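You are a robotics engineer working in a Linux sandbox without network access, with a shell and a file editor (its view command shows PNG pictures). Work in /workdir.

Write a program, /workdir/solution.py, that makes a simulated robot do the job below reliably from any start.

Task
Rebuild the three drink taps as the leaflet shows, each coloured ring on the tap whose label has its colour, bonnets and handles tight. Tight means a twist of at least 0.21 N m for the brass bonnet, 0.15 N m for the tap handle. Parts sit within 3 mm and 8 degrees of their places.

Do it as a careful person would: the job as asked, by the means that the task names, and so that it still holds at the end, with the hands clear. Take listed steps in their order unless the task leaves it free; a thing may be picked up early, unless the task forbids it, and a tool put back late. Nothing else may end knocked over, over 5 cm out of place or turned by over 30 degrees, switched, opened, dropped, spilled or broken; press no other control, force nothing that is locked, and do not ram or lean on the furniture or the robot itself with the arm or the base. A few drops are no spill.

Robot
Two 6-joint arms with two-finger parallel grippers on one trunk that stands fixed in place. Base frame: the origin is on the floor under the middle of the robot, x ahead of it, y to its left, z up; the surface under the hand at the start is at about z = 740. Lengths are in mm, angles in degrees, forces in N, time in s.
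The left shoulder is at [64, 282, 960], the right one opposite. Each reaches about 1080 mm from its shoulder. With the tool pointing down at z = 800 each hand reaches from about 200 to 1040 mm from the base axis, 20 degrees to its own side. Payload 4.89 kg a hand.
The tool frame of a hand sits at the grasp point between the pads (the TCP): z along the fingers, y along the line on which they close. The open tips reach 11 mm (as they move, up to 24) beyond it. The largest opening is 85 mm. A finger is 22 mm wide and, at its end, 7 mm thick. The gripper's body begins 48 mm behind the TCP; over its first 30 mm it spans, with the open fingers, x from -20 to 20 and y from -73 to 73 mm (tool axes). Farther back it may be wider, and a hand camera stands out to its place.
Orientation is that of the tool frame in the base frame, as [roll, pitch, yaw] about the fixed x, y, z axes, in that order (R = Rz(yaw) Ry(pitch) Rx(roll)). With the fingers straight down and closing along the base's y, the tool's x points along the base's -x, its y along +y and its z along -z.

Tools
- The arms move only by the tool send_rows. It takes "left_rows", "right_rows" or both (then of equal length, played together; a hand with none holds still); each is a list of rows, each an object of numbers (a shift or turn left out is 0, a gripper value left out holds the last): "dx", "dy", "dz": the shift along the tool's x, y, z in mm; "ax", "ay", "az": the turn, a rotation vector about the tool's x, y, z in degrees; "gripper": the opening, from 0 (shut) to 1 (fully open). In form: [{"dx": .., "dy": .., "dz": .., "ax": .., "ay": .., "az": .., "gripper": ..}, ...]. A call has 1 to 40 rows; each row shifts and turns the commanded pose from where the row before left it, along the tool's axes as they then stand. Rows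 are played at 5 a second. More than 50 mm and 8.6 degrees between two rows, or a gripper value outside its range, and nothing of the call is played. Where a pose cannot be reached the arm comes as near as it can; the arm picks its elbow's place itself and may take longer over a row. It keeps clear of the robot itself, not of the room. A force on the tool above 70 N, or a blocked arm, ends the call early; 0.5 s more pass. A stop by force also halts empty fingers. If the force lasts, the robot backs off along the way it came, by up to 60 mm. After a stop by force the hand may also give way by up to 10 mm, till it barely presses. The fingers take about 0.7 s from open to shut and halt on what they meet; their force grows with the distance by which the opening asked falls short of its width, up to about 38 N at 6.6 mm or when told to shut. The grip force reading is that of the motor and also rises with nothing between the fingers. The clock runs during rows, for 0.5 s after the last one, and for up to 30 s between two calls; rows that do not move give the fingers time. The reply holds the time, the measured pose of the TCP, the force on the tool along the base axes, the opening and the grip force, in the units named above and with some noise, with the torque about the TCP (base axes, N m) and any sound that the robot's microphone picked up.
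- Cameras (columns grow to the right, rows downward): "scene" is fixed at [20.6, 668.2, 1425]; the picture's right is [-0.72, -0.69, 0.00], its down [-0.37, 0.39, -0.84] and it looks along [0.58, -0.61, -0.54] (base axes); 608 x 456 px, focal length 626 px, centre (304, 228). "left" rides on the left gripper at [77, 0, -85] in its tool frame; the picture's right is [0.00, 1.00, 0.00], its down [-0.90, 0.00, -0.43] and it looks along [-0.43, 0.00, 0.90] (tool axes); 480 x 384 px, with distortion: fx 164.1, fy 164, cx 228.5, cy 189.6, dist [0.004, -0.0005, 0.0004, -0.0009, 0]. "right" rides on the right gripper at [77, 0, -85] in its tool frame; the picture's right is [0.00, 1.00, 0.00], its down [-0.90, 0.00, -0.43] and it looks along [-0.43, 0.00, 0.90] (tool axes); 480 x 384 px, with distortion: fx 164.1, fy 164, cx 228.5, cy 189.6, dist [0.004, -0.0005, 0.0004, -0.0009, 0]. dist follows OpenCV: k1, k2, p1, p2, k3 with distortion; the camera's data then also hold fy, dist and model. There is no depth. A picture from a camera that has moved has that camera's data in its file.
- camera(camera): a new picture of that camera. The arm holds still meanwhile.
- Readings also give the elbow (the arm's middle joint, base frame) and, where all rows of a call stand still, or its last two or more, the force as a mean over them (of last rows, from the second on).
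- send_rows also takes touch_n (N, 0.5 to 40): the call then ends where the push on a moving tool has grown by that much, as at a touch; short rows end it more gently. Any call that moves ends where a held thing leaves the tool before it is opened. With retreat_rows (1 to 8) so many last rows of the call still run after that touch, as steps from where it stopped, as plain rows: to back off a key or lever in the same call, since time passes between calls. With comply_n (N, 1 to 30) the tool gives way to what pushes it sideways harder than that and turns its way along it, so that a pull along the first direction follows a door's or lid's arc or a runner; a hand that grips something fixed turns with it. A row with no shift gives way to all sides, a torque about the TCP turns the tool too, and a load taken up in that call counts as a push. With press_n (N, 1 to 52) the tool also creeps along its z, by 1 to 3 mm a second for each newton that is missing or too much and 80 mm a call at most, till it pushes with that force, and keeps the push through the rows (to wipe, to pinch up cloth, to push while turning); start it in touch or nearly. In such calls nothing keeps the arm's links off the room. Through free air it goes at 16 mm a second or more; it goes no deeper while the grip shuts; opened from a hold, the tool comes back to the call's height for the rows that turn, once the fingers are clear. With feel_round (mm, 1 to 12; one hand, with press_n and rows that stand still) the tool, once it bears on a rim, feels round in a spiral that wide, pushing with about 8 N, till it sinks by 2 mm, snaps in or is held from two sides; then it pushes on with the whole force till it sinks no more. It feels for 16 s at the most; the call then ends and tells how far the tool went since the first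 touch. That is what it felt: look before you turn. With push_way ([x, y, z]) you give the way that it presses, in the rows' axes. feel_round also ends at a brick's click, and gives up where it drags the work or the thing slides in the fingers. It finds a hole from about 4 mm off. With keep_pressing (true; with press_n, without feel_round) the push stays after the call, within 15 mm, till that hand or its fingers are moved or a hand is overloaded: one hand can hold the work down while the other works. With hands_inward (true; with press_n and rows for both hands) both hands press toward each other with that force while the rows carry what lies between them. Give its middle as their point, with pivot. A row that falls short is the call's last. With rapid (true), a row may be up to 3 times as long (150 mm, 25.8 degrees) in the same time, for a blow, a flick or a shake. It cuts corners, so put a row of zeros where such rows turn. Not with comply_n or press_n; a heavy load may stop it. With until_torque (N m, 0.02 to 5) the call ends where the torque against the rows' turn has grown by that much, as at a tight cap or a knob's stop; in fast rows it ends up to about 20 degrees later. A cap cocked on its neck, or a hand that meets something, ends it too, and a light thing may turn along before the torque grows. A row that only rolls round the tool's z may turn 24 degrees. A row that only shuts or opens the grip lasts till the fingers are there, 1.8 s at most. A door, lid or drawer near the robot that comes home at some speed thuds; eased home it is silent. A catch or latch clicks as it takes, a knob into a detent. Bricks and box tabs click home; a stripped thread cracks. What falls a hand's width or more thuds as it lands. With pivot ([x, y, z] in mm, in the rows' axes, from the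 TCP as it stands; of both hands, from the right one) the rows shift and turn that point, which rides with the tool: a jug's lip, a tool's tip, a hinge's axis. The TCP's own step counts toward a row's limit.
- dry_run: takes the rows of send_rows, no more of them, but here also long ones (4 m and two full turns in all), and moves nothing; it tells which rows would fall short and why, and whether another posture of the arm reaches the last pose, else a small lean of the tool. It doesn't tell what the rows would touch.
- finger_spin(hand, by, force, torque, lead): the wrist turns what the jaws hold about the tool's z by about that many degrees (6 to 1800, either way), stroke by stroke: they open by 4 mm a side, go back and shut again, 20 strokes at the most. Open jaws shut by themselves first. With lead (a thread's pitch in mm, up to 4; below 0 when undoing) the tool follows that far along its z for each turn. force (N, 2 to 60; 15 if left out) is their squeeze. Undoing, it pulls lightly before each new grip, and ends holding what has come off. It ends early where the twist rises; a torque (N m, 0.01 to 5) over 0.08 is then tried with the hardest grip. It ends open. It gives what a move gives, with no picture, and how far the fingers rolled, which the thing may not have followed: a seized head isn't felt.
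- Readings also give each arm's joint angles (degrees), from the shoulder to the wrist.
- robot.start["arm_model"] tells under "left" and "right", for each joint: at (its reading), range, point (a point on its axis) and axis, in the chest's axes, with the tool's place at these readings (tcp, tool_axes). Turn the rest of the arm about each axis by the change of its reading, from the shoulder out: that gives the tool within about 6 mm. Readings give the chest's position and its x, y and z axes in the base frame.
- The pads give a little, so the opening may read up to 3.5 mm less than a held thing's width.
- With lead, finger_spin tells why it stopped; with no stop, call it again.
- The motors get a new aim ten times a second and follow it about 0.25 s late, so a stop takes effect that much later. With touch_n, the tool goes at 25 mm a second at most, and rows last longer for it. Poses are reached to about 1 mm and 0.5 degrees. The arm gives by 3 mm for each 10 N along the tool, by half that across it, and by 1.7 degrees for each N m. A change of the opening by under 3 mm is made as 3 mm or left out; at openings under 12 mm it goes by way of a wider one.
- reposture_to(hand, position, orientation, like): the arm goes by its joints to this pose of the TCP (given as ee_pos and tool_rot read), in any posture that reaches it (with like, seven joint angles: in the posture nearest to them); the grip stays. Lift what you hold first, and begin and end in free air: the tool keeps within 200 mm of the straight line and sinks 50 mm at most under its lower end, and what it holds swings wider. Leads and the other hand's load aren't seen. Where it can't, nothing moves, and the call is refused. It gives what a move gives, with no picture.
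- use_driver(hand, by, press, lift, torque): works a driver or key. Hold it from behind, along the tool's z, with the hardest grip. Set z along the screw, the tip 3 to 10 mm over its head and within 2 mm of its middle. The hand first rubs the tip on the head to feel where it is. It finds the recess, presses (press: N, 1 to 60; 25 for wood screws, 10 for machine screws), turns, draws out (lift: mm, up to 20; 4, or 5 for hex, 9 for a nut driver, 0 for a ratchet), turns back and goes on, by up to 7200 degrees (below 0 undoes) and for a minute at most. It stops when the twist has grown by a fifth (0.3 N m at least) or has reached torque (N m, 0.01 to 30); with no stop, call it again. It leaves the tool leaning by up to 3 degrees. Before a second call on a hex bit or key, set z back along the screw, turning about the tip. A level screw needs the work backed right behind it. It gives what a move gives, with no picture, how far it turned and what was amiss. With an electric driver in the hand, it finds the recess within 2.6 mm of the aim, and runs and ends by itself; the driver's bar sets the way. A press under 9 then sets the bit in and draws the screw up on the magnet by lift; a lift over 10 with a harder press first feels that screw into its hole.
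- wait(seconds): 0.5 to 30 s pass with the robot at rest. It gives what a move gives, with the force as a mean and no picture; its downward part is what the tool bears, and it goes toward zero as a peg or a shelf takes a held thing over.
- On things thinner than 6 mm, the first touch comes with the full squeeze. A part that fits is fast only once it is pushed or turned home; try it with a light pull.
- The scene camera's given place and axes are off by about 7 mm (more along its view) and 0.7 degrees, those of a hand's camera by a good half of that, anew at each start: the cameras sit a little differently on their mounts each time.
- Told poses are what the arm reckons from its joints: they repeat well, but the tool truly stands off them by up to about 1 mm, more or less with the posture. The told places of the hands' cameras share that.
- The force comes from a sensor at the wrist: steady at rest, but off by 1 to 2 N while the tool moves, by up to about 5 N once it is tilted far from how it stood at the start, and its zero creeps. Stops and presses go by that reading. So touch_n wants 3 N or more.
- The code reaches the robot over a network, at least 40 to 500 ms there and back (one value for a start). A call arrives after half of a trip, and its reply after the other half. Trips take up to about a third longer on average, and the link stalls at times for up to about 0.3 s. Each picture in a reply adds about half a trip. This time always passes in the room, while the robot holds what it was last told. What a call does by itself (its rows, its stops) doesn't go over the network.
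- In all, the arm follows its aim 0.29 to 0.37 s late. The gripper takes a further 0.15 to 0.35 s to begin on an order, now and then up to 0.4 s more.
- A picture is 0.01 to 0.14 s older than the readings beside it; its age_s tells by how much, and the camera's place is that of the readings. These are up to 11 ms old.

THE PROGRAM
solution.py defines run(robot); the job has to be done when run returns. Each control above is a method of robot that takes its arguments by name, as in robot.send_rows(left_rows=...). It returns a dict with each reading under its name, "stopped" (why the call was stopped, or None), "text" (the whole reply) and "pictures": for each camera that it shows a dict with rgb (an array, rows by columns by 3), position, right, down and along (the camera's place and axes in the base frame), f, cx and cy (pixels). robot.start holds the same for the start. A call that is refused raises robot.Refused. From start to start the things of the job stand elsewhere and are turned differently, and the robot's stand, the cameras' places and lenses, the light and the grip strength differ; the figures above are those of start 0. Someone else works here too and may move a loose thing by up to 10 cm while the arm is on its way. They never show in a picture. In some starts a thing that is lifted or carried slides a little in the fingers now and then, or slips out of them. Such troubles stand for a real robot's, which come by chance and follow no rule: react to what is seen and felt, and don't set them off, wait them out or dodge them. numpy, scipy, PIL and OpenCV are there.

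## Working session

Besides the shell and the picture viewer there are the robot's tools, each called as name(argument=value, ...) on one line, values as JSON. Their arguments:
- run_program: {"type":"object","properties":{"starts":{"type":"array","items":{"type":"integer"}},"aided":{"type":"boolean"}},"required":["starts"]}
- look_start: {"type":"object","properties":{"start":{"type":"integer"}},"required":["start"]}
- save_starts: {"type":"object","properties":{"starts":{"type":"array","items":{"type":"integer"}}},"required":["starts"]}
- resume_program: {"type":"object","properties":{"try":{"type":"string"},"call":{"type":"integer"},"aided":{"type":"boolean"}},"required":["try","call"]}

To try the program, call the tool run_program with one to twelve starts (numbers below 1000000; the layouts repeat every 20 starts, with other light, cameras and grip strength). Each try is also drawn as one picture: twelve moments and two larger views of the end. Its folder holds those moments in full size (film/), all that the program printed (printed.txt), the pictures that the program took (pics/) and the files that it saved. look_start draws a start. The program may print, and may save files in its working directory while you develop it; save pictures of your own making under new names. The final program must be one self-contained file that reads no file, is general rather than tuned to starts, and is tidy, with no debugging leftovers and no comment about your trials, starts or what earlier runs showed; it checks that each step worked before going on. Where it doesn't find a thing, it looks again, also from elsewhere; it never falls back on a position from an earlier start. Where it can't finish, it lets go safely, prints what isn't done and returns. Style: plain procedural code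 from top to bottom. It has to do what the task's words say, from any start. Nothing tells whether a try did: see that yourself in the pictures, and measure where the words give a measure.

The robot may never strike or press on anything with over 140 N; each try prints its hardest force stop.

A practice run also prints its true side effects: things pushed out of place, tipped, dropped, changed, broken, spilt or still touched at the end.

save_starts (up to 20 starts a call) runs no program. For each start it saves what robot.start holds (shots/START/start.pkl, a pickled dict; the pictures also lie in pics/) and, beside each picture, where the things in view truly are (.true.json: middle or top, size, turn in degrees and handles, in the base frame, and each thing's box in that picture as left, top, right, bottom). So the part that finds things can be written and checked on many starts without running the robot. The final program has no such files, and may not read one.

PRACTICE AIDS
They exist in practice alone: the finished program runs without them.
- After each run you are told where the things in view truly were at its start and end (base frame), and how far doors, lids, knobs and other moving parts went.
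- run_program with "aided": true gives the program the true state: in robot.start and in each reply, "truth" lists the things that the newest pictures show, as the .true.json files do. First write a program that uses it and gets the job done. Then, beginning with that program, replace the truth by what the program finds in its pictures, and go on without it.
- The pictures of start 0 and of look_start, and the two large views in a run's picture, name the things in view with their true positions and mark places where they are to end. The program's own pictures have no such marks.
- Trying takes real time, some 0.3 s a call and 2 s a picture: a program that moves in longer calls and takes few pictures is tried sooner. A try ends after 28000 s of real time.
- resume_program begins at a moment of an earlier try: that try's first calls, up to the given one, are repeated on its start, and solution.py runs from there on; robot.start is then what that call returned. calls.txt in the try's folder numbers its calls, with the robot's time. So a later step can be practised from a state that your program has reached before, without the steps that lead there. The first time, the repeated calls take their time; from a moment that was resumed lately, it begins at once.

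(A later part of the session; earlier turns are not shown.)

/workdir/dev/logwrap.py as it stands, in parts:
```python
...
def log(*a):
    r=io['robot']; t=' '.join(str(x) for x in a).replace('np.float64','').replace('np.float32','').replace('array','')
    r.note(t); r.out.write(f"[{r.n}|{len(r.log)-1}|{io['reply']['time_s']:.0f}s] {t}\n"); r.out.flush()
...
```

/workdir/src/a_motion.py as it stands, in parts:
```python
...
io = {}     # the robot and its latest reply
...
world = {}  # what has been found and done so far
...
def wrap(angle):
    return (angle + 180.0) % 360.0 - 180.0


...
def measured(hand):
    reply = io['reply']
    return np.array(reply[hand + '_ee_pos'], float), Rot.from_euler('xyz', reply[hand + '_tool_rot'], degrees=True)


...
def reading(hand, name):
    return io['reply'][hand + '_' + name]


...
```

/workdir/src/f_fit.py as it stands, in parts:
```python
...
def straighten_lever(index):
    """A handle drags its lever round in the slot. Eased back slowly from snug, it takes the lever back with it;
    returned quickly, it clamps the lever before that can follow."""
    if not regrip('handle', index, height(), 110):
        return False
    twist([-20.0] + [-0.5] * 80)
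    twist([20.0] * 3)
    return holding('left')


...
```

```bash
cd /workdir && for r in runs/056_start* runs/053_start*; do echo "=== $r"; cat $r/log*.txt 2>/dev/null | grep -E "S handle" | cut -c1-700; done
```

```text
=== runs/056_start541
[521|679|1064s] S handle 0 0.18/B43/L-9/H68 0.00/B43/L0/H128 0.22/B43/L0/H69 0.35/B43/L-2/H56 | undo -0.29/B43/L-2/H58 -0.25/B43/L-1/H61
[584|757|1226s] S handle 1 0.18/B-168/L-6/H66 -0.03/B-168/L2/H126 0.16/B-168/L1/H66 0.34/B-168/L-2/H47 | undo -0.25/B-168/L-2/H49 -0.22/B-168/L-1/H52
[643|830|1367s] S handle 2 0.18/B66/L-7/H62 0.00/B66/L-2/H122 0.16/B66/L-4/H62 0.35/B66/L-6/H47 | undo -0.24/B66/L-6/H49 -0.21/B66/L-6/H52
=== runs/056_start543
[567|731|1076s] S handle 0 0.17/B112/L-7/H70 0.01/B112/L0/H129 0.12/B112/L-1/H70 0.30/B112/L-2/H54 | undo -0.16/B112/L-2/H56 -0.16/B112/L-1/H59
[631|809|1218s] S handle 1 0.19/B179/L-6/H59 -0.03/B-180/L0/H119 0.16/B-180/L-1/H59 0.30/B179/L-3/H43 | undo -0.25/B-180/L-3/H45 -0.24/B-180/L-2/H48
[707|902|1380s] S handle 2 0.16/B34/L-8/H63 -0.01/B34/L-3/H123 0.17/B34/L-5/H63 0.32/B34/L-7/H47 | undo -0.25/B34/L-7/H50 -0.19/B34/L-6/H53
=== runs/056_start544
[497|642|952s] S handle 0 0.17/B-8/L-7/H55 -0.01/B-8/L-1/H115 0.14/B-8/L-2/H56 0.35/B-8/L-5/H37 | undo -0.30/B-8/L-5/H39 -0.26/B-8/L-4/H42
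[562|722|1122s] S handle 1 0.16/B4/L-8/H62 -0.01/B4/L-1/H121 0.21/B4/L-3/H62 0.32/B4/L-5/H46 | undo -0.25/B4/L-5/H48 -0.24/B4/L-5/H51
[623|797|1264s] S handle 2 0.16/B71/Lnan/H72 -0.01/B71/Lnan/H132 0.12/B71/Lnan/H72 0.31/B71/Lnan/H54 | undo -0.21/B71/Lnan/H55 -0.19/B71/Lnan/H58
=== runs/056_start547
[519|671|1048s] S handle 0 0.17/B-158/L-6/H66 0.00/B-158/L-1/H126 0.12/B-158/L-3/H67 0.32/B-158/L-5/H48 | undo -0.27/B-158/L-4/H50 -0.25/B-158/L-4/H53
[603|772|1234s] S handle 1 0.16/B79/L-6/H68 -0.01/B79/L2/H128 0.16/B79/L1/H68 0.32/B79/L-4/H43 | undo -0.26/B79/L-3/H45 -0.24/B79/L-3/H48
[664|847|1379s] S handle 2 0.18/B58/Lnan/H61 0.00/B58/Lnan/H121 0.12/B58/Lnan/H61 0.35/B57/Lnan/H46 | undo -0.25/B57/Lnan/H48 -0.23/B58/Lnan/H51
=== runs/056_start549
[554|723|1146s] S handle 0 0.16/B-29/L-5/H65 0.00/B-30/L0/H126 0.21/B-30/L-1/H66 0.35/B-30/L-4/H48 | undo -0.24/B-30/L-4/H49 -0.23/B-30/L-4/H52
[617|800|1299s] S handle 1 0.19/B-2/L-4/H67 -0.01/B-2/L0/H127 0.10/B-2/L-1/H67 0.35/B-2/L-2/H48 | undo -0.25/B-2/L-2/H50 -0.21/B-2/L-1/H53
[680|877|1454s] S handle 2 0.16/B-141/L-6/H71 0.00/B-141/L-1/H130 0.13/B-141/L-2/H71 0.32/B-141/L-3/H55 | undo -0.23/B-141/L-3/H57 -0.24/B-141/L-3/H60
=== runs/053_start530
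[523|672|866s] S handle 0 0.27/B117/L-7/H49 -0.23/B117/L-6/H51 -0.22/B117/L-6/H54 | 0.33/B117/L-7/H43 -0.28/B117/L-7/H45 -0.27/B117/L-6/H48 | 0.42/B117/L-7/H37 -0.35/B117/L-7/H38 -0.31/B117/L-7/H42
[600|762|997s] S handle 1 0.25/B158/L-7/H59 -0.14/B158/L-6/H61 -0.11/B158/L-6/H64 | 0.34/B158/L-6/H50 -0.22/B158/L-6/H52 -0.17/B158/L-6/H55 | 0.44/B158/L-6/H44 -0.27/B158/L-6/H46 -0.25/B158/L-5/H49
[679|854|1135s] S handle 2 0.25/B-17/L-8/H53 -0.12/B-17/L-7/H55 -0.11/B-17/L-7/H58 | 0.33/B-17/L-8/H44 -0.19/B-17/L-7/H46 -0.19/B-17/L-7/H49 | 0.47/B-17/L-8/H32 -0.31/B-17/L-8/H34 -0.32/B-17/L-7/H37
=== runs/053_start532
[522|664|917s] S handle 0 0.25/B87/L-8/H53 -0.21/B87/L-8/H55 -0.16/B87/L-8/H58 | 0.35/B87/L-10/H42 -0.28/B87/L-10/H44 -0.26/B87/L-9/H47 | 0.41/B87/L-11/H36 -0.35/B87/L-10/H37 -0.32/B87/L-10/H41
[593|749|1053s] S handle 1 0.27/B27/L-5/H54 -0.16/B27/L-4/H56 -0.15/B27/L-4/H59 | 0.36/B27/L-4/H48 -0.23/B27/L-4/H50 -0.20/B27/L-3/H53 | 0.42/B27/L-4/H42 -0.29/B27/L-4/H44 -0.28/B27/L-3/H47
[665|835|1189s] S handle 2 0.26/B124/L-7/H53 -0.18/B124/L-6/H55 -0.16/B124/L-5/H58 | 0.36/B124/L-6/H47 -0.23/B124/L-6/H49 -0.24/B124/L-5/H52 | 0.42/B124/L-6/H39 -0.34/B124/L-6/H40 -0.33/B124/L-5/H43
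=== runs/053_start534
[488|631|840s] S handle 0 0.29/B-51/L-7/H57 -0.20/B-51/L-7/H59 -0.17/B-51/L-6/H62 | 0.33/B-52/L-7/H51 -0.25/B-52/L-7/H53 -0.23/B-52/L-6/H56 | 0.46/B-52/L-7/H42 -0.34/B-52/L-7/H44 -0.32/B-52/L-6/H47
[556|712|966s] S handle 1 0.27/B48/L-8/H54 -0.22/B48/L-7/H56 -0.23/B48/L-7/H59 | 0.36/B48/L-9/H45 -0.26/B48/L-9/H47 -0.30/B48/L-8/H50 | 0.44/B48/L-10/H37 -0.30/B48/L-10/H38 -0.34/B48/L-9/H41
[624|793|1089s] S handle 2 0.29/B110/L-8/H53 -0.20/B110/L-7/H55 -0.18/B110/L-7/H58 | 0.37/B110/L-8/H47 -0.23/B110/L-7/H49 -0.20/B110/L-7/H52 | 0.42/B110/L-8/H38 -0.31/B110/L-8/H40 -0.32/B110/L-7/H43
=== runs/053_start535
[497|648|1004s] S handle 0 0.26/B-90/L-6/H51 -0.20/B-90/L-6/H53 -0.18/B-90/L-6/H57 | 0.34/B-90/L-7/H46 -0.23/B-90/L-6/H48 -0.22/B-90/L-6/H50 | 0.41/B-90/L-7/H40 -0.30/B-90/L-7/H42 -0.28/B-90/L-6/H45
[580|745|1189s] S handle 1 0.25/B97/L-5/H58 -0.15/B97/L-5/H60 -0.17/B97/L-5/H63 | 0.33/B97/L-7/H43 -0.24/B97/L-7/H45 -0.26/B97/L-7/H48 | 0.42/B97/L-8/H37 -0.27/B97/L-8/H39 -0.27/B97/L-7/H42
[656|835|1350s] S handle 2 0.25/B-164/L-7/H52 -0.16/B-164/L-7/H54 -0.18/B-164/L-6/H57 | 0.35/B-164/L-8/H43 -0.24/B-164/L-7/H45 -0.25/B-164/L-7/H48 | 0.41/B-164/L-8/H37 -0.31/B-164/L-7/H39 -0.29/B-164/L-7/H42
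=== runs/053_start538
[493|633|854s] S handle 0 0.25/B136/L-7/H62 -0.16/B136/L-7/H64 -0.13/B136/L-7/H68 | 0.34/B136/L-8/H53 -0.21/B136/L-8/H55 -0.21/B136/L-7/H58 | 0.41/B136/L-8/H48 -0.33/B136/L-8/H49 -0.25/B136/L-7/H52
[565|718|984s] S handle 1 0.24/B46/L-9/H53 -0.14/B46/L-8/H55 -0.14/B46/L-8/H58 | 0.33/B46/L-9/H41 -0.26/B46/L-8/H43 -0.24/B46/L-8/H46 | 0.41/B46/L-9/H39 -0.29/B46/L-8/H40 -0.28/B46/L-8/H43
[638|804|1118s] S handle 2 0.27/B-35/L-7/H51 -0.16/B-35/L-7/H53 -0.18/B-35/L-6/H56 | 0.38/B-35/L-7/H42 -0.26/B-35/L-6/H44 -0.23/B-35/L-6/H47 | 0.46/B-35/L-7/H37 -0.31/B-35/L-7/H38 -0.30/B-35/L-6/H41
```

```bash
cd /workdir && tail -75 runs/057_start556/calls.txt | cut -c1-260; ls runs/057_start556
```

```text
612 1101.8 s send_rows
613 1110.5 s send_rows
614 1111.9 s send_rows
615 1113.6 s send_rows
616 1114.9 s send_rows
617 1116.2 s send_rows
618 1117.9 s send_rows
619 1119.0 s send_rows
620 1119.9 s send_rows
621 1122.3 s send_rows
622 1124.0 s send_rows
623 1124.1 s camera
624 1125.2 s send_rows
625 1127.2 s send_rows
626 1130.0 s send_rows
627 1130.1 s camera
628 1132.5 s send_rows
629 1134.6 s send_rows
630 1136.1 s send_rows
631 1137.4 s send_rows
632 1140.2 s send_rows
633 1141.9 s send_rows
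634 1143.4 s send_rows
635 1144.9 s send_rows
636 1144.9 s camera
637 1146.5 s send_rows
638 1148.1 s send_rows
639 1166.0 s send_rows
640 1168.5 s send_rows
641 1170.4 s send_rows
642 1175.5 s send_rows
643 1176.8 s send_rows
644 1180.8 s send_rows
645 1182.2 s send_rows
646 1187.3 s send_rows
647 1188.6 s send_rows
648 1192.6 s send_rows
649 1194.4 s send_rows
650 1199.5 s send_rows
651 1201.0 s send_rows
652 1205.0 s send_rows
653 1206.9 s send_rows
654 1212.0 s send_rows
655 1213.5 s send_rows
656 1216.4 s send_rows
657 1217.7 s send_rows
658 1221.6 s send_rows
659 1223.2 s send_rows
660 1224.5 s send_rows
661 1225.8 s send_rows
662 1227.1 s send_rows
663 1228.4 s send_rows
664 1229.7 s send_rows
665 1231.0 s send_rows
666 1232.3 s send_rows
667 1233.6 s send_rows
668 1234.9 s send_rows
669 1236.2 s send_rows
670 1237.5 s send_rows
671 1239.3 s send_rows
672 1241.0 s send_rows
673 1242.5 s send_rows
674 1251.2 s send_rows
675 1259.9 s send_rows
676 1261.2 s send_rows
677 1262.9 s send_rows
678 1264.2 s send_rows
679 1265.7 s send_rows
680 1267.0 s send_rows
681 1268.3 s send_rows
682 1269.7 s send_rows
683 1271.4 s send_rows
684 1272.5 s send_rows
685 1273.6 s send_rows
686 1277.7 s send_rows
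calls.txt
film
film.png
pics
printed.txt
solution.py
```

```bash
cd /workdir && cp -r src src_v7 && python - <<'E'
import re
p='src/f_fit.py'; s=open(p).read()
old='''    twist([-20.0] + [-0.5] * 80)
    twist([20.0] * 3)
'''
new='''    twist([-20.0])
    for _ in range(6):
        twist([-0.3] * 38)
    twist([20.0] * 5)
'''
assert old in s
open(p,'w').write(s.replace(old,new))
E
cat > dev/x20.py <<'E'
def brief():
    tr=io['reply']['truth']; at=measured('left')[0][:2]
    g=lambda n,k='yaw':([x[k] for x in tr if x['name']==n and (n=='tap head' or (np.hypot(*(np.array(x['centre'][:2])-at))<8 and x['centre'][2]>840))]+[np.nan])[0]
    return '%.2f/B%.0f/L%.0f/H%.0f'%(reading('left','moment')[2]-world['zero'],wrap(g('brass bonnet')-g('tap head')),wrap(2*(g('tap lever')-g('tap head')))/2,wrap(g('tap handle')-g('tap head')))
trail=[]
real_tighten,real_twist,real_screw,real_straighten=tighten,twist,screw_down,straighten_lever
def tighten(*a):
    ok=real_tighten(*a); trail.append('='+brief()); return ok
def straighten_lever(*a):
    world['trace']=True; trail.append('|'); ok=real_straighten(*a); trail.append('|'); return ok
def twist(a):
    real_twist(a)
    if world.get('trace'): trail.append(brief())
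def screw_down(kind,index):
    trail.clear(); world['trace']=False; ok=real_screw(kind,index)
    if kind=='handle' and ok:
        trail.append('| undo')
        for _ in range(2): real_twist([-3.0]); trail.append(brief())
    log('S',kind,index,*trail); return ok
E
sh build.sh dev dev/x20.py; grep -n "def send" -A28 src/a_motion.py | head -60; grep -n "WRIST_LIMIT =" src/*.py
```

```text
1493 solution.py
147:def send(hand, rows, **options):
148-    for i in range(0, len(rows), 40):
149-        io['reply'] = io['robot'].send_rows(**{hand + '_rows': rows[i:i + 40]}, **options)
150-        if io['reply']['stopped']:
151-            break
152-    return io['reply']
153-
154-
155-def reading(hand, name):
156-    return io['reply'][hand + '_' + name]
157-
158-
159-def move(hand, p, yaw=None, lean=None, opening=None, step=45.0, settle=False, **options):
160-    """Straight move of the TCP; returns why it was stopped, or None."""
161-    arm = arms[hand]
162-    p = np.array(p, float)
163-    lean = Rot.identity() if lean is None else lean
164-    yaw = arm['yaw'] if yaw is None else yaw
165-    middle = heading(hand, p)
166-    if abs(yaw - middle) > WRIST_LIMIT + 3:
167-        yaw = middle + np.clip(wrap(yaw - middle), -WRIST_LIMIT, WRIST_LIMIT)
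168-    tip = (arm['lean'].inv() * lean).as_rotvec()
169-    angle = abs(yaw - arm['yaw']) + np.degrees(np.linalg.norm(tip))
170-    count = max(1, int(np.ceil(np.linalg.norm(p - arm['p']) / step)), int(np.ceil(angle / (8 if options else 18))))
171-    if angle / count > 8:
172-        options['rapid'] = True
173-    rows, before = [], tool_rotation(arm['yaw'], arm['lean'])
174-    for k in range(1, count + 1):
175-        now = tool_rotation(arm['yaw'] + (yaw - arm['yaw']) * k / count, arm['lean'] * Rot.from_rotvec(tip * k / count))
```

run_program(starts=[556,558,532,534,543,541,544,547], aided=true)

```text
start 556: the program ran to its end; ended at 477 s after 263 calls; force stops 0; side effects: none; picture: runs/058_start556/film.png
truly, at the start (base frame, mm): tap head middle [685.0, 33.0, 796.0], turned -104.0 degrees; tap lever middle [581.0, 245.0, 777.0], turned -61.0 degrees; nylon bush middle [644.0, -228.0, 744.0], turned 99.0 degrees; blue ring middle [722.0, -170.0, 747.0], turned 22.0 degrees; tap lever middle [634.0, 275.0, 777.0], turned -61.0 degrees; nylon bush middle [839.0, -16.0, 744.0], turned 84.0 degrees; red ring middle [797.0, -162.0, 747.0], turned -44.0 degrees; tap lever middle [686.0, 304.0, 777.0], turned -61.0 degrees; nylon bush middle [564.0, -213.0, 744.0], turned 177.0 degrees; yellow ring middle [528.0, -145.0, 747.0], turned -92.0 degrees; brass bonnet middle [542.0, -12.0, 750.0], turned 179.0 degrees; tap handle middle [552.0, 297.0, 810.0], turned 119.0 degrees; brass bonnet middle [729.0, -237.0, 750.0], turned -25.0 degrees; tap handle middle [604.0, 327.0, 810.0], turned 119.0 degrees; brass bonnet middle [592.0, -163.0, 750.0], turned 90.0 degrees; tap handle middle [656.0, 356.0, 810.0], turned 119.0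 degrees
truly, at the end (base frame, mm): tap head middle [685.0, 33.0, 796.0], turned -104.0 degrees; blue ring middle [722.0, -170.0, 747.0], turned 22.0 degrees; tap lever middle [565.0, -29.0, 762.0], turned -131.0 degrees; yellow ring middle [528.0, -145.0, 747.0], turned -92.0 degrees; brass bonnet middle [540.0, -11.0, 750.0], turned 179.0 degrees
Traceback (most recent call last):
  File "solution.py", line 1436, in run
    mount(kind_of(shape, world['labels'][index]), index)
    ~~~~~^^^^^^^^^^^^^^^^^^^^^^^^^^^^^^^^^^^^^^^^^^^^^^^
  File "solution.py", line 1393, in mount
    fetch_from_rack(kind)
    ~~~~~~~~~~~~~~~^^^^^^
  File "solution.py", line 1171, in fetch_from_rack
    return fetch_lying(kind)
  File "solution.py", line 1148, in fetch_lying
    raise RuntimeError('the %s that fell could not be picked up' % kind)
RuntimeError: the lever that fell could not be picked up
Stopped: the lever that fell could not be picked up. Not done: lever on tap 3, bush on tap 1, bush on tap 2, bush on tap 3, bonnet on tap 1, bonnet on tap 2, bonnet on tap 3, ring on tap 1, ring on tap 2, ring on tap 3, handle on tap 1, handle on tap 2, handle on tap 3.

start 558: the program ran to its end; ended at 1493 s after 652 calls; force stops 0; side effects: none; picture: runs/058_start558/film.png
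truly, at the start (base frame, mm): tap head middle [621.0, 74.0, 796.0], turned -87.0 degrees; tap lever middle [592.0, 345.0, 777.0], turned -68.0 degrees; nylon bush middle [751.0, -269.0, 744.0], turned 47.0 degrees; blue ring middle [742.0, -89.0, 747.0], turned -42.0 degrees; tap lever middle [648.0, 368.0, 777.0], turned -68.0 degrees; nylon bush middle [421.0, -128.0, 744.0], turned -101.0 degrees; red ring middle [472.0, 42.0, 747.0], turned -129.0 degrees; tap lever middle [703.0, 391.0, 777.0], turned -68.0 degrees; nylon bush middle [669.0, -298.0, 744.0], turned 82.0 degrees; yellow ring middle [452.0, -283.0, 747.0], turned 138.0 degrees; brass bonnet middle [544.0, -143.0, 750.0], turned -116.0 degrees; tap handle middle [570.0, 401.0, 810.0], turned 112.0 degrees; brass bonnet middle [470.0, -67.0, 750.0], turned -31.0 degrees; tap handle middle [625.0, 423.0, 810.0], turned 112.0 degrees; brass bonnet middle [385.0, 121.0, 750.0], turned 60.0 degrees; tap handle middle [680.0, 446.0, 810.0], turned 112.0 degrees
truly, at the end (base frame, mm): tap head middle [620.0, 75.0, 796.0], turned -87.0 degrees; blue ring middle [596.0, 164.0, 872.0], turned -172.0 degrees; red ring middle [599.0, 74.0, 872.0], turned -125.0 degrees; yellow ring middle [605.0, -16.0, 872.0], turned 138.0 degrees; brass bonnet middle [605.0, -16.0, 854.0], turned -119.0 degrees; tap handle middle [596.0, 164.0, 925.0], turned -41.0 degrees; brass bonnet middle [600.0, 74.0, 854.0], turned -45.0 degrees; tap handle middle [600.0, 74.0, 925.0], turned -31.0 degrees; brass bonnet middle [596.0, 164.0, 854.0], turned 40.0 degrees; tap handle middle [605.0, -16.0, 925.0], turned -38.0 degrees; drying rack middle [636.0, 396.0, 758.0], turned -68.0 degrees

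start 532: the program ran to its end; ended at 1326 s after 653 calls; force stops 0; side effects: none; picture: runs/058_start532/film.png
truly, at the start (base frame, mm): tap head middle [516.0, 8.0, 796.0], turned 168.0 degrees; tap lever middle [606.0, 255.0, 777.0], turned -56.0 degrees; nylon bush middle [716.0, -103.0, 744.0], turned 148.0 degrees; blue ring middle [394.0, -269.0, 747.0], turned 23.0 degrees; tap lever middle [656.0, 289.0, 777.0], turned -56.0 degrees; nylon bush middle [445.0, -223.0, 744.0], turned 57.0 degrees; red ring middle [736.0, -38.0, 747.0], turned -167.0 degrees; tap lever middle [705.0, 323.0, 777.0], turned -56.0 degrees; nylon bush middle [708.0, 129.0, 744.0], turned 96.0 degrees; yellow ring middle [663.0, -195.0, 747.0], turned 162.0 degrees; brass bonnet middle [602.0, -220.0, 750.0], turned -174.0 degrees; tap handle middle [572.0, 305.0, 810.0], turned 124.0 degrees; brass bonnet middle [671.0, -286.0, 750.0], turned -140.0 degrees; tap handle middle [622.0, 339.0, 810.0], turned 124.0 degrees; brass bonnet middle [468.0, -291.0, 750.0], turned -88.0 degrees; tap handle middle [672.0, 373.0, 810.0], turned 124.0 degrees
truly, at the end (base frame, mm): tap head middle [517.0, 8.0, 796.0], turned 168.0 degrees; blue ring middle [609.0, 8.0, 872.0], turned 26.0 degrees; red ring middle [520.0, 27.0, 872.0], turned 142.0 degrees; yellow ring middle [433.0, 47.0, 872.0], turned 159.0 degrees; brass bonnet middle [521.0, 28.0, 854.0], turned 176.0 degrees; tap handle middle [609.0, 9.0, 925.0], turned -137.0 degrees; brass bonnet middle [433.0, 47.0, 854.0], turned -67.0 degrees; tap handle middle [521.0, 28.0, 925.0], turned -147.0 degrees; brass bonnet middle [609.0, 8.0, 854.0], turned -104.0 degrees; tap handle middle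 [433.0, 47.0, 925.0], turned -145.0 degrees

start 534: the program ran to its end; ended at 1195 s after 595 calls; force stops 0; side effects: none; picture: runs/058_start534/film.png
truly, at the start (base frame, mm): tap head middle [578.0, 32.0, 796.0], turned -4.0 degrees; tap lever middle [537.0, 236.0, 777.0], turned -70.0 degrees; nylon bush middle [407.0, -164.0, 744.0], turned -129.0 degrees; blue ring middle [467.0, -244.0, 747.0], turned -113.0 degrees; tap lever middle [593.0, 256.0, 777.0], turned -70.0 degrees; nylon bush middle [701.0, -304.0, 744.0], turned -87.0 degrees; red ring middle [660.0, -297.0, 747.0], turned -121.0 degrees; tap lever middle [649.0, 277.0, 777.0], turned -70.0 degrees; nylon bush middle [559.0, -231.0, 744.0], turned 127.0 degrees; yellow ring middle [470.0, -308.0, 747.0], turned 90.0 degrees; brass bonnet middle [632.0, -108.0, 750.0], turned 52.0 degrees; tap handle middle [516.0, 292.0, 810.0], turned 110.0 degrees; brass bonnet middle [553.0, -178.0, 750.0], turned -49.0 degrees; tap handle middle [572.0, 313.0, 810.0], turned 110.0 degrees; brass bonnet middle [682.0, -170.0, 750.0], turned 113.0 degrees; tap handle middle [629.0, 333.0, 810.0], turned 110.0 degrees
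truly, at the end (base frame, mm): tap head middle [577.0, 32.0, 796.0], turned -4.0 degrees; blue ring middle [486.0, 18.0, 872.0], turned -112.0 degrees; red ring middle [576.0, 11.0, 872.0], turned -120.0 degrees; yellow ring middle [665.0, 5.0, 872.0], turned 92.0 degrees; brass bonnet middle [486.0, 19.0, 854.0], turned 42.0 degrees; tap handle middle [486.0, 19.0, 925.0], turned 45.0 degrees; brass bonnet middle [576.0, 12.0, 854.0], turned -57.0 degrees; tap handle middle [576.0, 12.0, 925.0], turned 55.0 degrees; brass bonnet middle [666.0, 5.0, 854.0], turned 106.0 degrees; tap handle middle [665.0, 5.0, 925.0], turned 45.0 degrees; grind collar middle [595.0, 655.0, 755.0], turned 90.0 degrees

start 543: the program ran to its end; ended at 1613 s after 772 calls; force stops 0; side effects: none; picture: runs/058_start543/film.png
truly, at the start (base frame, mm): tap head middle [493.0, -48.0, 796.0], turned -175.0 degrees; tap lever middle [624.0, 250.0, 777.0], turned -73.0 degrees; nylon bush middle [674.0, 39.0, 744.0], turned 163.0 degrees; blue ring middle [640.0, -283.0, 747.0], turned 84.0 degrees; tap lever middle [681.0, 268.0, 777.0], turned -73.0 degrees; nylon bush middle [724.0, -2.0, 744.0], turned -68.0 degrees; red ring middle [568.0, -284.0, 747.0], turned -140.0 degrees; tap lever middle [739.0, 285.0, 777.0], turned -73.0 degrees; nylon bush middle [713.0, -178.0, 744.0], turned 53.0 degrees; yellow ring middle [690.0, -282.0, 747.0], turned 123.0 degrees; brass bonnet middle [600.0, -208.0, 750.0], turned -104.0 degrees; tap handle middle [606.0, 308.0, 810.0], turned 107.0 degrees; brass bonnet middle [652.0, -349.0, 750.0], turned -94.0 degrees; tap handle middle [664.0, 325.0, 810.0], turned 107.0 degrees; brass bonnet middle [465.0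, -325.0, 750.0], turned 21.0 degrees; tap handle middle [721.0, 343.0, 810.0], turned 107.0 degrees
truly, at the end (base frame, mm): tap head middle [493.0, -49.0, 796.0], turned -175.0 degrees; blue ring middle [580.0, -20.0, 872.0], turned 165.0 degrees; red ring middle [490.0, -28.0, 872.0], turned -141.0 degrees; tap lever middle [401.0, -37.0, 861.0], turned -174.0 degrees; yellow ring middle [401.0, -37.0, 872.0], turned 133.0 degrees; brass bonnet middle [581.0, -20.0, 854.0], turned 112.0 degrees; tap handle middle [581.0, -20.0, 925.0], turned -118.0 degrees; brass bonnet middle [402.0, -37.0, 854.0], turned 148.0 degrees; tap handle middle [491.0, -29.0, 925.0], turned -121.0 degrees; brass bonnet middle [491.0, -29.0, 854.0], turned 14.0 degrees; tap handle middle [401.0, -37.0, 925.0], turned -128.0 degrees

start 541: the program ran to its end; ended at 1439 s after 655 calls; force stops 0; side effects: none; picture: runs/058_start541/film.png
truly, at the start (base frame, mm): tap head middle [584.0, 62.0, 796.0], turned -13.0 degrees; tap lever middle [675.0, 244.0, 777.0], turned -74.0 degrees; nylon bush middle [823.0, 7.0, 744.0], turned 172.0 degrees; blue ring middle [594.0, -376.0, 747.0], turned -20.0 degrees; tap lever middle [732.0, 261.0, 777.0], turned -74.0 degrees; nylon bush middle [771.0, -279.0, 744.0], turned 47.0 degrees; red ring middle [557.0, -227.0, 747.0], turned -128.0 degrees; tap lever middle [790.0, 278.0, 777.0], turned -74.0 degrees; nylon bush middle [717.0, -239.0, 744.0], turned 24.0 degrees; yellow ring middle [584.0, -110.0, 747.0], turned 57.0 degrees; brass bonnet middle [501.0, -303.0, 750.0], turned -174.0 degrees; tap handle middle [658.0, 302.0, 810.0], turned 106.0 degrees; brass bonnet middle [721.0, -102.0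, 750.0], turned 36.0 degrees; tap handle middle [716.0, 319.0, 810.0], turned 106.0 degrees; brass bonnet middle [805.0, -87.0, 750.0], turned 65.0 degrees; tap handle middle [773.0, 335.0, 810.0], turned 106.0 degrees
truly, at the end (base frame, mm): tap head middle [584.0, 62.0, 796.0], turned -13.0 degrees; blue ring middle [493.0, 62.0, 872.0], turned -24.0 degrees; red ring middle [579.0, 43.0, 872.0], turned -127.0 degrees; yellow ring middle [668.0, 22.0, 872.0], turned 61.0 degrees; brass bonnet middle [580.0, 42.0, 854.0], turned 174.0 degrees; tap handle middle [492.0, 63.0, 925.0], turned 35.0 degrees; brass bonnet middle [492.0, 63.0, 854.0], turned 28.0 degrees; tap handle middle [580.0, 43.0, 925.0], turned 35.0 degrees; brass bonnet middle [668.0, 22.0, 854.0], turned 53.0 degrees; tap handle middle [668.0, 22.0, 925.0], turned 37.0 degrees

start 544: the program ran to its end; ended at 1672 s after 767 calls; force stops 0; side effects: none; picture: runs/058_start544/film.png
truly, at the start (base frame, mm): tap head middle [591.0, 27.0, 796.0], turned 79.0 degrees; tap lever middle [479.0, 277.0, 777.0], turned -112.0 degrees; nylon bush middle [447.0, 123.0, 744.0], turned -179.0 degrees; blue ring middle [639.0, -165.0, 747.0], turned 17.0 degrees; tap lever middle [534.0, 255.0, 777.0], turned -112.0 degrees; nylon bush middle [584.0, -257.0, 744.0], turned 81.0 degrees; red ring middle [431.0, -109.0, 747.0], turned -113.0 degrees; tap lever middle [590.0, 232.0, 777.0], turned -112.0 degrees; nylon bush middle [799.0, 73.0, 744.0], turned 88.0 degrees; yellow ring middle [701.0, -166.0, 747.0], turned 2.0 degrees; brass bonnet middle [360.0, -143.0, 750.0], turned 81.0 degrees; tap handle middle [501.0, 333.0, 810.0], turned 68.0 degrees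; brass bonnet middle [519.0, -228.0, 750.0], turned 150.0 degrees; tap handle middle [557.0, 310.0, 810.0], turned 68.0 degrees; brass bonnet middle [522.0, -287.0, 750.0], turned 151.0 degrees; tap handle middle [613.0, 288.0, 810.0], turned 68.0 degrees
truly, at the end (base frame, mm): tap head middle [591.0, 27.0, 796.0], turned 79.0 degrees; blue ring middle [596.0, -66.0, 872.0], turned -44.0 degrees; red ring middle [611.0, 22.0, 872.0], turned 117.0 degrees; tap lever middle [628.0, 111.0, 861.0], turned -103.0 degrees; yellow ring middle [627.0, 111.0, 872.0], turned 4.0 degrees; brass bonnet middle [594.0, -65.0, 854.0], turned 31.0 degrees; tap handle middle [595.0, -66.0, 925.0], turned 130.0 degrees; brass bonnet middle [611.0, 23.0, 854.0], turned 82.0 degrees; tap handle middle [611.0, 23.0, 925.0], turned 13.0 degrees; brass bonnet middle [628.0, 111.0, 854.0], turned 149.0 degrees; tap handle middle [628.0, 111.0, 925.0], turned 133.0 degrees; catch cup middle [515.0, 610.0, 769.0], turned -90.0 degrees; thumb nut middle [515.0, 690.0, 747.0], turned 90.0 degrees; grind collar middle [595.0, 655.0, 755.0], turned 90.0 degrees; drying rack middle [546.0, 282.0, 758.0], turned -112.0 degrees

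start 547: the program ran to its end; ended at 1450 s after 658 calls; force stops 0; side effects: none; picture: runs/058_start547/film.png
truly, at the start (base frame, mm): tap head middle [604.0, 55.0, 796.0], turned -72.0 degrees; tap lever middle [535.0, 331.0, 777.0], turned -109.0 degrees; nylon bush middle [673.0, -205.0, 744.0], turned 149.0 degrees; blue ring middle [594.0, -200.0, 747.0], turned 58.0 degrees; tap lever middle [592.0, 311.0, 777.0], turned -109.0 degrees; nylon bush middle [431.0, 48.0, 744.0], turned -125.0 degrees; red ring middle [726.0, -270.0, 747.0], turned -158.0 degrees; tap lever middle [649.0, 292.0, 777.0], turned -109.0 degrees; nylon bush middle [681.0, -149.0, 744.0], turned 110.0 degrees; yellow ring middle [534.0, -277.0, 747.0], turned -178.0 degrees; brass bonnet middle [397.0, -258.0, 750.0], turned 137.0 degrees; tap handle middle [555.0, 387.0, 810.0], turned 71.0 degrees; brass bonnet middle [478.0, -291.0, 750.0], turned 21.0 degrees; tap handle middle [611.0, 368.0, 810.0], turned 71.0 degrees; brass bonnet middle [537.0, -339.0, 750.0], turned -11.0 degrees; tap handle middle [668.0, 348.0, 810.0], turned 71.0 degrees
truly, at the end (base frame, mm): tap head middle [603.0, 56.0, 796.0], turned -73.0 degrees; blue ring middle [557.0, 135.0, 872.0], turned 60.0 degrees; red ring middle [584.0, 50.0, 872.0], turned -158.0 degrees; yellow ring middle [610.0, -36.0, 872.0], turned -179.0 degrees; brass bonnet middle [557.0, 136.0, 854.0], turned 130.0 degrees; tap handle middle [557.0, 136.0, 925.0], turned -25.0 degrees; brass bonnet middle [584.0, 50.0, 854.0], turned 10.0 degrees; tap handle middle [583.0, 50.0, 925.0], turned -31.0 degrees; brass bonnet middle [610.0, -36.0, 854.0], turned -17.0 degrees; tap handle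 middle [610.0, -36.0, 925.0], turned -22.0 degrees; grind collar middle [595.0, 655.0, 755.0], turned 90.0 degrees; drying rack middle [602.0, 339.0, 758.0], turned -109.0 degrees
```

```bash
cd /workdir; for r in runs/058_start*; do echo "=== $r"; grep -E "S handle" $r/log.txt | sed -E 's#/B-?[0-9nan]+##g' | cut -c1-520; done
```

```text
=== runs/058_start532
[505|647|941s] S handle 0 =0.16/L-7/H74 | -0.02/L-5/H94 -0.02/L-1/H105 -0.01/L1/H116 -0.01/L2/H127 -0.01/L3/H139 -0.02/L4/H150 -0.02/L4/H162 0.21/L3/H62 | 0.34/L2/H49 =0.34/L2/H49 | undo -0.24/L2/H51 -0.25/L3/H54
[573|730|1120s] S handle 1 =0.16/L-4/H65 | -0.03/L-3/H85 -0.03/L0/H96 -0.02/L1/H108 -0.04/L2/H119 -0.01/L3/H131 -0.02/L3/H142 -0.03/L4/H153 0.28/L1/H54 | 0.40/L0/H41 =0.40/L0/H41 | undo -0.37/L0/H43 -0.34/L0/H46
[649|823|1318s] S handle 2 =0.18/L-5/H62 | -0.01/L-4/H82 -0.03/L-2/H93 -0.01/L-1/H104 0.00/L0/H116 0.00/L1/H127 0.00/L2/H138 -0.02/L4/H150 0.43/L1/H51 | 0.44/L-1/H43 =0.44/L-1/H43 | undo -0.36/L-2/H44 -0.33/L-2/H47
=== runs/058_start534
[467|609|844s] S handle 0 =0.17/L-6/H70 | -0.01/L-5/H90 0.00/L-1/H101 0.01/L1/H113 0.00/L4/H124 -0.01/L5/H135 -0.03/L6/H147 -0.01/L6/H158 0.39/L4/H59 | 0.41/L2/H46 =0.41/L2/H46 | undo -0.33/L1/H48 -0.33/L1/H51
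[527|684|1006s] S handle 1 =0.16/L-5/H77 | -0.04/L-4/H97 -0.02/L-3/H108 -0.02/L-1/H120 -0.01/L0/H131 0.00/L1/H142 -0.03/L3/H154 -0.02/L4/H165 0.16/L3/H66 | 0.33/L2/H53 =0.33/L2/H53 | undo -0.27/L2/H55 -0.25/L3/H58
[591|763|1187s] S handle 2 =0.19/L-7/H61 | -0.03/L-6/H81 -0.02/L-4/H92 0.00/L-2/H103 0.00/L0/H115 0.00/L2/H126 0.00/L4/H137 0.01/L5/H149 0.54/L4/H51 | 0.60/L3/H47 =0.60/L3/H47 | undo -0.48/L3/H47 -0.48/L3/H49
=== runs/058_start541
[527|683|1085s] S handle 0 =0.16/L-7/H60 | -0.07/L-6/H80 -0.05/L-3/H91 -0.04/L-1/H102 -0.03/L1/H114 -0.02/L5/H125 -0.03/L6/H137 -0.02/L6/H148 0.50/L4/H49 | 0.57/L3/H40 =0.57/L3/H40 | undo -0.51/L3/H41 -0.49/L4/H44
[590|760|1259s] S handle 1 =0.16/L-7/H69 | -0.05/L-6/H89 -0.02/L-2/H100 -0.03/L1/H111 -0.01/L2/H123 -0.02/L3/H134 -0.01/L4/H145 -0.03/L5/H157 0.33/L4/H58 | 0.40/L2/H45 =0.40/L2/H45 | undo -0.35/L2/H46 -0.32/L1/H49
[651|835|1430s] S handle 2 =0.17/L-8/H65 | -0.03/L-7/H85 -0.04/L-5/H96 -0.04/L-4/H108 -0.02/L-2/H119 -0.02/L1/H131 -0.01/L3/H142 0.01/L4/H153 0.51/L3/H55 | 0.51/L3/H46 =0.51/L3/H46 | undo -0.51/L3/H47 -0.47/L3/H50
=== runs/058_start543
[626|821|1226s] S handle 0 =0.19/L-7/H64 | -0.02/L-6/H84 -0.04/L-3/H96 -0.02/L-2/H107 -0.01/L-1/H119 -0.01/L1/H130 -0.02/L4/H141 -0.02/L7/H153 0.54/L5/H55 | 0.55/L4/H51 =0.55/L4/H51 | undo -0.34/L4/H51 -0.45/L4/H52
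[701|913|1417s] S handle 1 =0.16/L-7/H63 | -0.03/L-6/H83 -0.05/L-3/H95 -0.04/L-1/H106 -0.04/L2/H118 -0.06/L6/H129 -0.07/L7/H140 -0.05/L7/H152 0.48/L5/H53 | 0.53/L4/H47 =0.53/L4/H47 | undo -0.38/L4/H47 -0.45/L5/H50
[768|995|1604s] S handle 2 =0.16/L-7/H66 | -0.01/L-6/H86 -0.02/L-3/H98 -0.02/L-2/H109 -0.01/L-1/H120 -0.01/L0/H132 0.00/L2/H143 0.00/L4/H154 0.22/L2/H55 | 0.37/L1/H42 =0.37/L1/H42 | undo -0.30/L1/H44 -0.26/L1/H47
=== runs/058_start544
[561|735|1147s] S handle 0 =0.17/L-7/H72 | -0.02/L-6/H92 -0.03/L-1/H103 -0.03/L1/H115 -0.02/L4/H126 -0.03/L5/H138 -0.03/L6/H149 -0.01/L6/H160 0.30/L4/H61 | 0.41/L2/H49 =0.41/L2/H49 | undo -0.36/L2/H51 -0.33/L2/H54
[694|901|1476s] S handle 1 =0.17/L-7/H-62 | -0.02/L-6/H-42 -0.03/L-3/H-31 -0.04/L-1/H-19 -0.01/L1/H-8 -0.03/L3/H4 -0.01/L6/H15 -0.01/L7/H26 0.48/L5/H-71 | 0.50/L5/H-74 =0.50/L5/H-74 | undo -0.39/L5/H-73 -0.43/L5/H-70
[763|985|1663s] S handle 2 =0.16/L-8/H70 | -0.03/L-6/H90 -0.03/L-4/H101 -0.04/L-3/H112 -0.02/L-2/H124 -0.03/L-2/H135 -0.02/L0/H146 -0.01/L1/H158 0.38/L0/H59 | 0.40/L-1/H50 =0.40/L-1/H50 | undo -0.41/L-2/H51 -0.38/L-2/H54
=== runs/058_start547
[521|669|1066s] S handle 0 =0.18/L-7/H66 | 0.01/L-6/H86 0.01/L-2/H97 -0.01/L2/H109 0.01/L3/H120 -0.01/L4/H132 0.00/L6/H143 -0.01/L7/H154 0.36/L5/H56 | 0.44/L3/H45 =0.44/L3/H45 | undo -0.37/L2/H47 -0.37/L2/H50
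[589|752|1260s] S handle 1 =0.16/L-7/H61 | -0.04/L-6/H81 -0.04/L-2/H92 -0.03/L-1/H104 -0.02/L1/H115 -0.01/L2/H126 -0.02/L3/H138 -0.02/L4/H149 0.50/L3/H51 | 0.52/L2/H45 =0.52/L2/H45 | undo -0.44/L2/H45 -0.46/L2/H48
[654|831|1441s] S handle 2 =0.16/Lnan/H65 | -0.01/Lnan/H85 -0.04/Lnan/H96 -0.02/Lnan/H108 -0.01/Lnan/H119 0.01/Lnan/H131 -0.02/Lnan/H142 0.00/Lnan/H154 0.40/Lnan/H55 | 0.46/Lnan/H47 =0.46/Lnan/H47 | undo -0.37/Lnan/H48 -0.37/Lnan/H51
=== runs/058_start556
=== runs/058_start558
[512|654|1096s] S handle 0 =0.16/L-8/H64 | -0.03/L-7/H84 -0.04/L-2/H95 -0.01/L2/H106 -0.02/L4/H118 0.00/L4/H129 0.00/L5/H141 -0.01/L6/H152 0.25/L4/H53 | 0.49/L3/H41 =0.49/L3/H41 | undo -0.41/L3/H42 -0.34/L4/H45
[579|735|1288s] S handle 1 =0.15/L-7/H68 | -0.03/L-6/H88 -0.04/L-3/H100 -0.02/L-1/H112 -0.03/L0/H123 -0.02/L1/H135 -0.01/L3/H146 -0.02/L4/H157 0.36/L3/H58 | 0.51/L2/H47 =0.51/L2/H47 | undo -0.35/L3/H48 -0.35/L3/H52
[648|818|1484s] S handle 2 =0.18/L-7/H62 | -0.01/L-6/H82 -0.02/L-3/H93 -0.04/L-2/H105 0.00/L-1/H116 0.00/L0/H127 0.00/L2/H138 0.00/L3/H150 0.39/L1/H51 | 0.43/L0/H45 =0.43/L0/H45 | undo -0.37/L-1/H46 -0.34/L-2/H49
```

```bash
cd /workdir && cut -c1-220 runs/058_start556/log.txt | tail -70
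```

```text
[13|14|18s] rough {'head': ([665.,  40., 258.]), 'rack': ([615., 300., 120.]), 'leaflet': ([880., -60.,  -2.])}
[44|46|56s] calibrated [666.37  38.21 256.32] 0.7648104265402843 [-0.46  0.38  0.75 -2.91 -2.11  5.12]
[44|47|56s] rough {'head': ([665.,  35., 255.]), 'rack': ([620., 300., 120.]), 'leaflet': ([875., -60.,  -2.])}
[47|51|62s] rack [619.12 300.78 119.54] 0.65
[47|52|62s] sides -0.58
[47|53|62s] parts ('blue', 'red', 'yellow') [] [619.12 300.78 299.54] [('bush', ([ 564., -213.])), ('yellow ring', ([ 528., -145.])), ('bonnet', ([542., -12.])), ('bonnet', ([ 591., -163.])), ('stray', ([592., 408.])), (
[80|87|106s] right calibrated [665.98  37.84 256.31] 0.7758620689655172 [-0.09  0.12 -0.07 -0.24 -2.15 -0.67]
[80|88|106s] == lever 0
[84|93|116s] rack [618.9  300.2  299.39] 0.74
[87|97|120s] rack near [ 1.38  1.2  -0.12] 0.88
[90|101|125s] way [[-180.0, -131.0], [-90.0, 0.0]]
[94|106|129s] head 0 0.94 [-0.   -0.01]
[96|109|135s] lowered [-0.16  0.05  1.2 ] [0.5, 0.1, 0.6] stopped in row 16 (left hand): the force
[98|112|137s] == lever 1
[101|116|140s] rack [618.67 300.17 299.54] 0.74
[104|120|144s] rack near [-0.35  0.29 -0.33] 0.86
[107|124|149s] way [[-221.0, -88.0], [-0.0, -140.0], [0.0, 0.0]]
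[112|130|156s] head 1 0.84 [0.08 0.13]
[114|133|161s] lowered [0.33 0.29 0.6 ] [0.0, 0.5, 0.7] stopped in row 16 (left hand): the force
[116|136|164s] == lever 2
[119|140|168s] rack [618.57 300.02 299.4 ] 0.75
[122|144|171s] rack near [-1.61 -0.01  0.11] 0.82
[125|148|176s] way [[-262.0, -44.0], [-0.0, -140.0], [90.0, -140.0], [90.0, -0.0]]
[129|153|184s] travel stopped stopped in row 4 (left hand): the held thing left the tool; the commanded pose is now the measured one [645.6 -49.5 944.5]
[129|154|184s] LOST lever [645.6 -49.5 944.5] 0.0
[137|163|197s] ODD width lever 0.0
[138|165|199s] == lever 2
[141|169|203s] rack [618.69 300.14 299.51] 0.74
[144|173|208s] rack near [-1.53  0.02 -0.03] 0.84
[146|176|212s] ODD width lever 0.0
[150|181|218s] ODD far lever 0.27 [557.84 -19.48 312.  ]
[152|184|222s] ODD far lever 0.37 [879.31  67.89  90.  ]
[155|188|226s] ODD near lever 0.04 [879.31  29.89 270.  ]
[158|192|235s] ODD far lever 0.26 [549.11 -23.79 318.  ]
[160|195|239s] ODD far lever 0.0 [552.22 191.06 324.  ]
[162|198|242s] ODD far lever 0.07 [702.04 328.8  300.  ]
[164|201|246s] ODD far lever 0.29 [ 872.25 -123.68  270.  ]
[166|204|249s] ODD far lever 0.41 [559.94 -23.81 138.  ]
[171|210|261s] ODD near lever 0.55 [558.94 -26.81 138.  ]
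[171|211|261s] ODD grasp left -42 [-5. -5. -5. -1.  6.]
[178|219|279s] take touched 20.200000000000045
[181|223|282s] ODD far lever 0.3 [560.91 -21.15 138.  ]
[183|226|286s] ODD far lever 0.3 [563.05 -25.3  138.  ]
[188|232|300s] ODD near lever 0.55 [558.05 -25.3  138.  ]
[188|233|300s] ODD grasp right -42 [ 7.  7.  0. -4. -4.]
[194|240|312s] take touched 19.5
[198|245|322s] ODD far lever 0.3 [559.71 -19.6  318.  ]
[200|248|326s] ODD far lever 0.32 [560.32 -23.24 138.  ]
[205|254|338s] ODD near lever 0.56 [557.32 -25.24 138.  ]
[205|255|338s] ODD grasp left -42 [-3. -3. -3.  1.  8.]
[212|263|356s] take touched 20.200000000000045
[215|267|359s] ODD far lever 0.3 [561.1  -21.59 318.  ]
[220|273|373s] ODD near lever 0.55 [557.1  -25.59 140.  ]
[220|274|373s] ODD grasp right -40 [  8.   8. -inf  -3. -inf]
[226|281|385s] take touched 19.5
[230|286|396s] ODD far lever 0.27 [557.58 -17.28 318.  ]
[232|289|400s] ODD far lever 0.33 [561.67 -24.46 138.  ]
[237|295|413s] ODD near lever 0.58 [558.67 -26.46 138.  ]
[237|296|413s] ODD grasp left -42 [-5. -5. -5. -1.  6.]
[244|304|432s] take touched 20.0
[247|308|436s] ODD far lever 0.28 [557.85 -17.38 318.  ]
[249|311|439s] ODD far lever 0.34 [561.37 -24.71 138.  ]
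[254|317|453s] ODD near lever 0.54 [557.37 -24.71 138.  ]
[254|318|453s] ODD grasp left -42 [ 8.  8.  1. -3. -3.]
[261|326|471s] take touched 20.100000000000023
[263|329|477s] END
```

```bash
cd /workdir && grep -h SOUND runs/058_start*/log.txt | cut -c1-150 | head; ls runs/058_start556/pics | tail -12; grep -n "def fetch_lying" -B75 -A32 src/e_pick.py
```

```text
[577|756|1172s] SOUND heard thud
278_right.json
278_right.png
283_left.json
283_left.png
289_left.json
289_left.png
291_left.json
291_left.png
296_right.json
296_right.png
302_left.json
302_left.png
302-    yaw, width = max(grasps, key=lambda grasp: min(table_room(at, hold['take'], grasp[0], hold['opening']), 6)
303-                     - 4 * (grasp[1] != hold['width']) - 0.002 * abs(grasp[0] - wish))
304-    if not has_room(kind, at, yaw):
305-        return draw_clear(hand, kind, at, grasps)
306-    tipping = hand == 'right' and width == hold['width']
307-    approach(hand, kind, at, yaw)
308-    if not pick(hand, kind, at, width, TIP_FROM if tipping else 0.0):
309-        look_around(hand, at)
310-    elif tipping:
311-        tip_over(wish)
312-    else:
313-        set_down(hand)
314-
315-
316-def fetch_part(kind):
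317-    """Gets a bush, a bonnet or a ring into the left hand; the right hand brings over what is out of its reach."""
318-    for _ in range(16):
319-        if not candidates(kind):
320-            search(kind)
321-        part = candidates(kind)[0]
322-        if part['kind'] != kind or kind in world['fallen']:
323-            part = stand_up(part)
324-        if part is None or part['kind'] != kind:
325-            continue
326-        if reaches('left', part['at']):
327-            if take_part('left', part):
328-                return
329-        elif take_part('right', part):
330-            set_down('right')
331-    raise RuntimeError('the %s could not be picked up' % kind)
332-
333-
334-def find_lying(kind):
335-    """Looks for a fallen lever or handle, first where it was lost, and measures it from right above."""
336-    views = [('left', *world['lost_at'], yaw) for yaw in (0, 120, -120)]
337-    for hand, x, y, yaw in views + [(hand, *view) for hand in VIEWS for view in VIEWS[hand]]:
338-        shot = look(hand, (x, y), 980, yaw)
339-        score, pose = match_lying(shot, kind, camera_pose(shot)[0][:2], 210)
340-        log('ODD far', kind, round(score, 2), pose)  #D
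341-        if score > 0.3:
342-            hand = 'right' if reaches('right', pose[:2]) else 'left'
343-            score, pose = match_lying(look_down_on(hand, pose[:2]), kind, pose[:2], 70)
344-            log('ODD near', kind, round(score, 2), pose)  #D
345-            if score > 0.45:
346-                return pose
347-    raise RuntimeError('the %s that fell was not found' % kind)
348-
349-
350-def hand_over(kind, pose):
351-    """The right hand raises the lever or handle that it has gripped at pose upright, and the left one takes it from above."""
352-    rod = LYING[kind]
353-    foot, (p, rotation) = rod['grips'][0][0], measured('right')
354-    in_hand = rotation.inv().apply(place(pose, (foot, 0, floor((*p[:2], 0)) + rod['axis'])) - p)
355-    yaw, lean = heading('right', HAND_OVER_AT) + 30, turn_y(rod['slope'] - 90)
356-    if carry('right', HAND_OVER_AT[:2], HAND_OVER_AT[2], yaw):
357-        move_freely('right', HAND_OVER_AT, yaw, lean=lean, settle=True)
358-    if not still_holding('right'):
359-        return False
360-    p, rotation = measured('right')
361-    take = p + rotation.apply(in_hand) + [0, 0, rod['top'] - foot]
362-    move_freely('left', take + [0, 0, 50], wrist_yaw('left', take, yaw + 180), opening=HOLD[kind]['opening'], settle=True)
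363-    handed = not move('left', take, step=5, touch_n=6) and seize('left', kind)
364-    log('ODD handed', handed, measured('left')[0] - take, reading('left', 'width'), reading('left', 'contact_force'))  #D
365-    if handed:
366-        release('right')
367-    else:
368-        move_freely('left', take + [0, 0, 50], None)
369-        move_freely('left', PARK['left'], 0)
370-    move_freely('right', p - rotation.apply((0, 0, 60)), yaw, lean=lean)
371-    move_freely('right', (*TIP_AT, HAND_OVER_AT[2]), yaw)
372-    if still_holding('right'):
373-        set_down('right')
374-    return handed
375-
376-
377:def fetch_lying(kind):
378-    """Gets a fallen lever or handle into the left hand. That hand first lays it out if the right one cannot take it."""
379-    rod, held, flip = LYING[kind], 'lying_' + kind, 0
380-    choices = [('right', *rod['grips'][0], 0)] + [('left', x, width, turn) for x, width in rod['grips'] for turn in (0, 180)]
381-    for _ in range(6):
382-        pose = find_lying(kind) + [0, 0, flip]
383-        world['lost_at'] = pose[:2]
384-        world['parts'] = [part for part in world['parts'] if (abs(local(pose, (*part['at'], 0))[:2]) > (rod['half'], 10)).any()]
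385-        grasps = []
386-        for hand, x, width, turn in choices:
387-            at = place(pose, (x, 0, 0))[:2]
388-            yaw = wrist_yaw(hand, at, pose[2] + turn)
389-            room = table_room(at, take_height(held, at), yaw, HOLD[held]['opening'])
390-            usable = reaches(hand, at) and abs(yaw - heading(hand, at)) < WRIST_LIMIT
391-            grasps.append((min(room, 8) if usable else -np.inf, hand, at, yaw, width))
392-        room, hand, at, yaw, width = max(grasps, key=lambda grasp: grasp[0])
393-        log('ODD grasp', hand, round(yaw), np.array([grasp[0] for grasp in grasps]).round())  #D
394-        if room < -3:
395-            raise RuntimeError('the hand has no room round the %s that fell' % kind)
396-        approach(hand, held, at, yaw)
397-        if not pick(hand, held, at, width):
398-            flip = 180 - flip
399-        elif hand == 'left':
400-            set_down('left', -pose[2], (-100, 0))
401-            world['lost_at'], flip = arms['left']['p'][:2], 0
402-        elif hand_over(kind, pose):
403-            return
404-    raise RuntimeError('the %s that fell could not be picked up' % kind)
405-
406-
407-def rack_slot(kind, rack):
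408-    return place(rack, (RACK_X[kind], RACK_Y[world[kind]], 0))[:2]
409-
```

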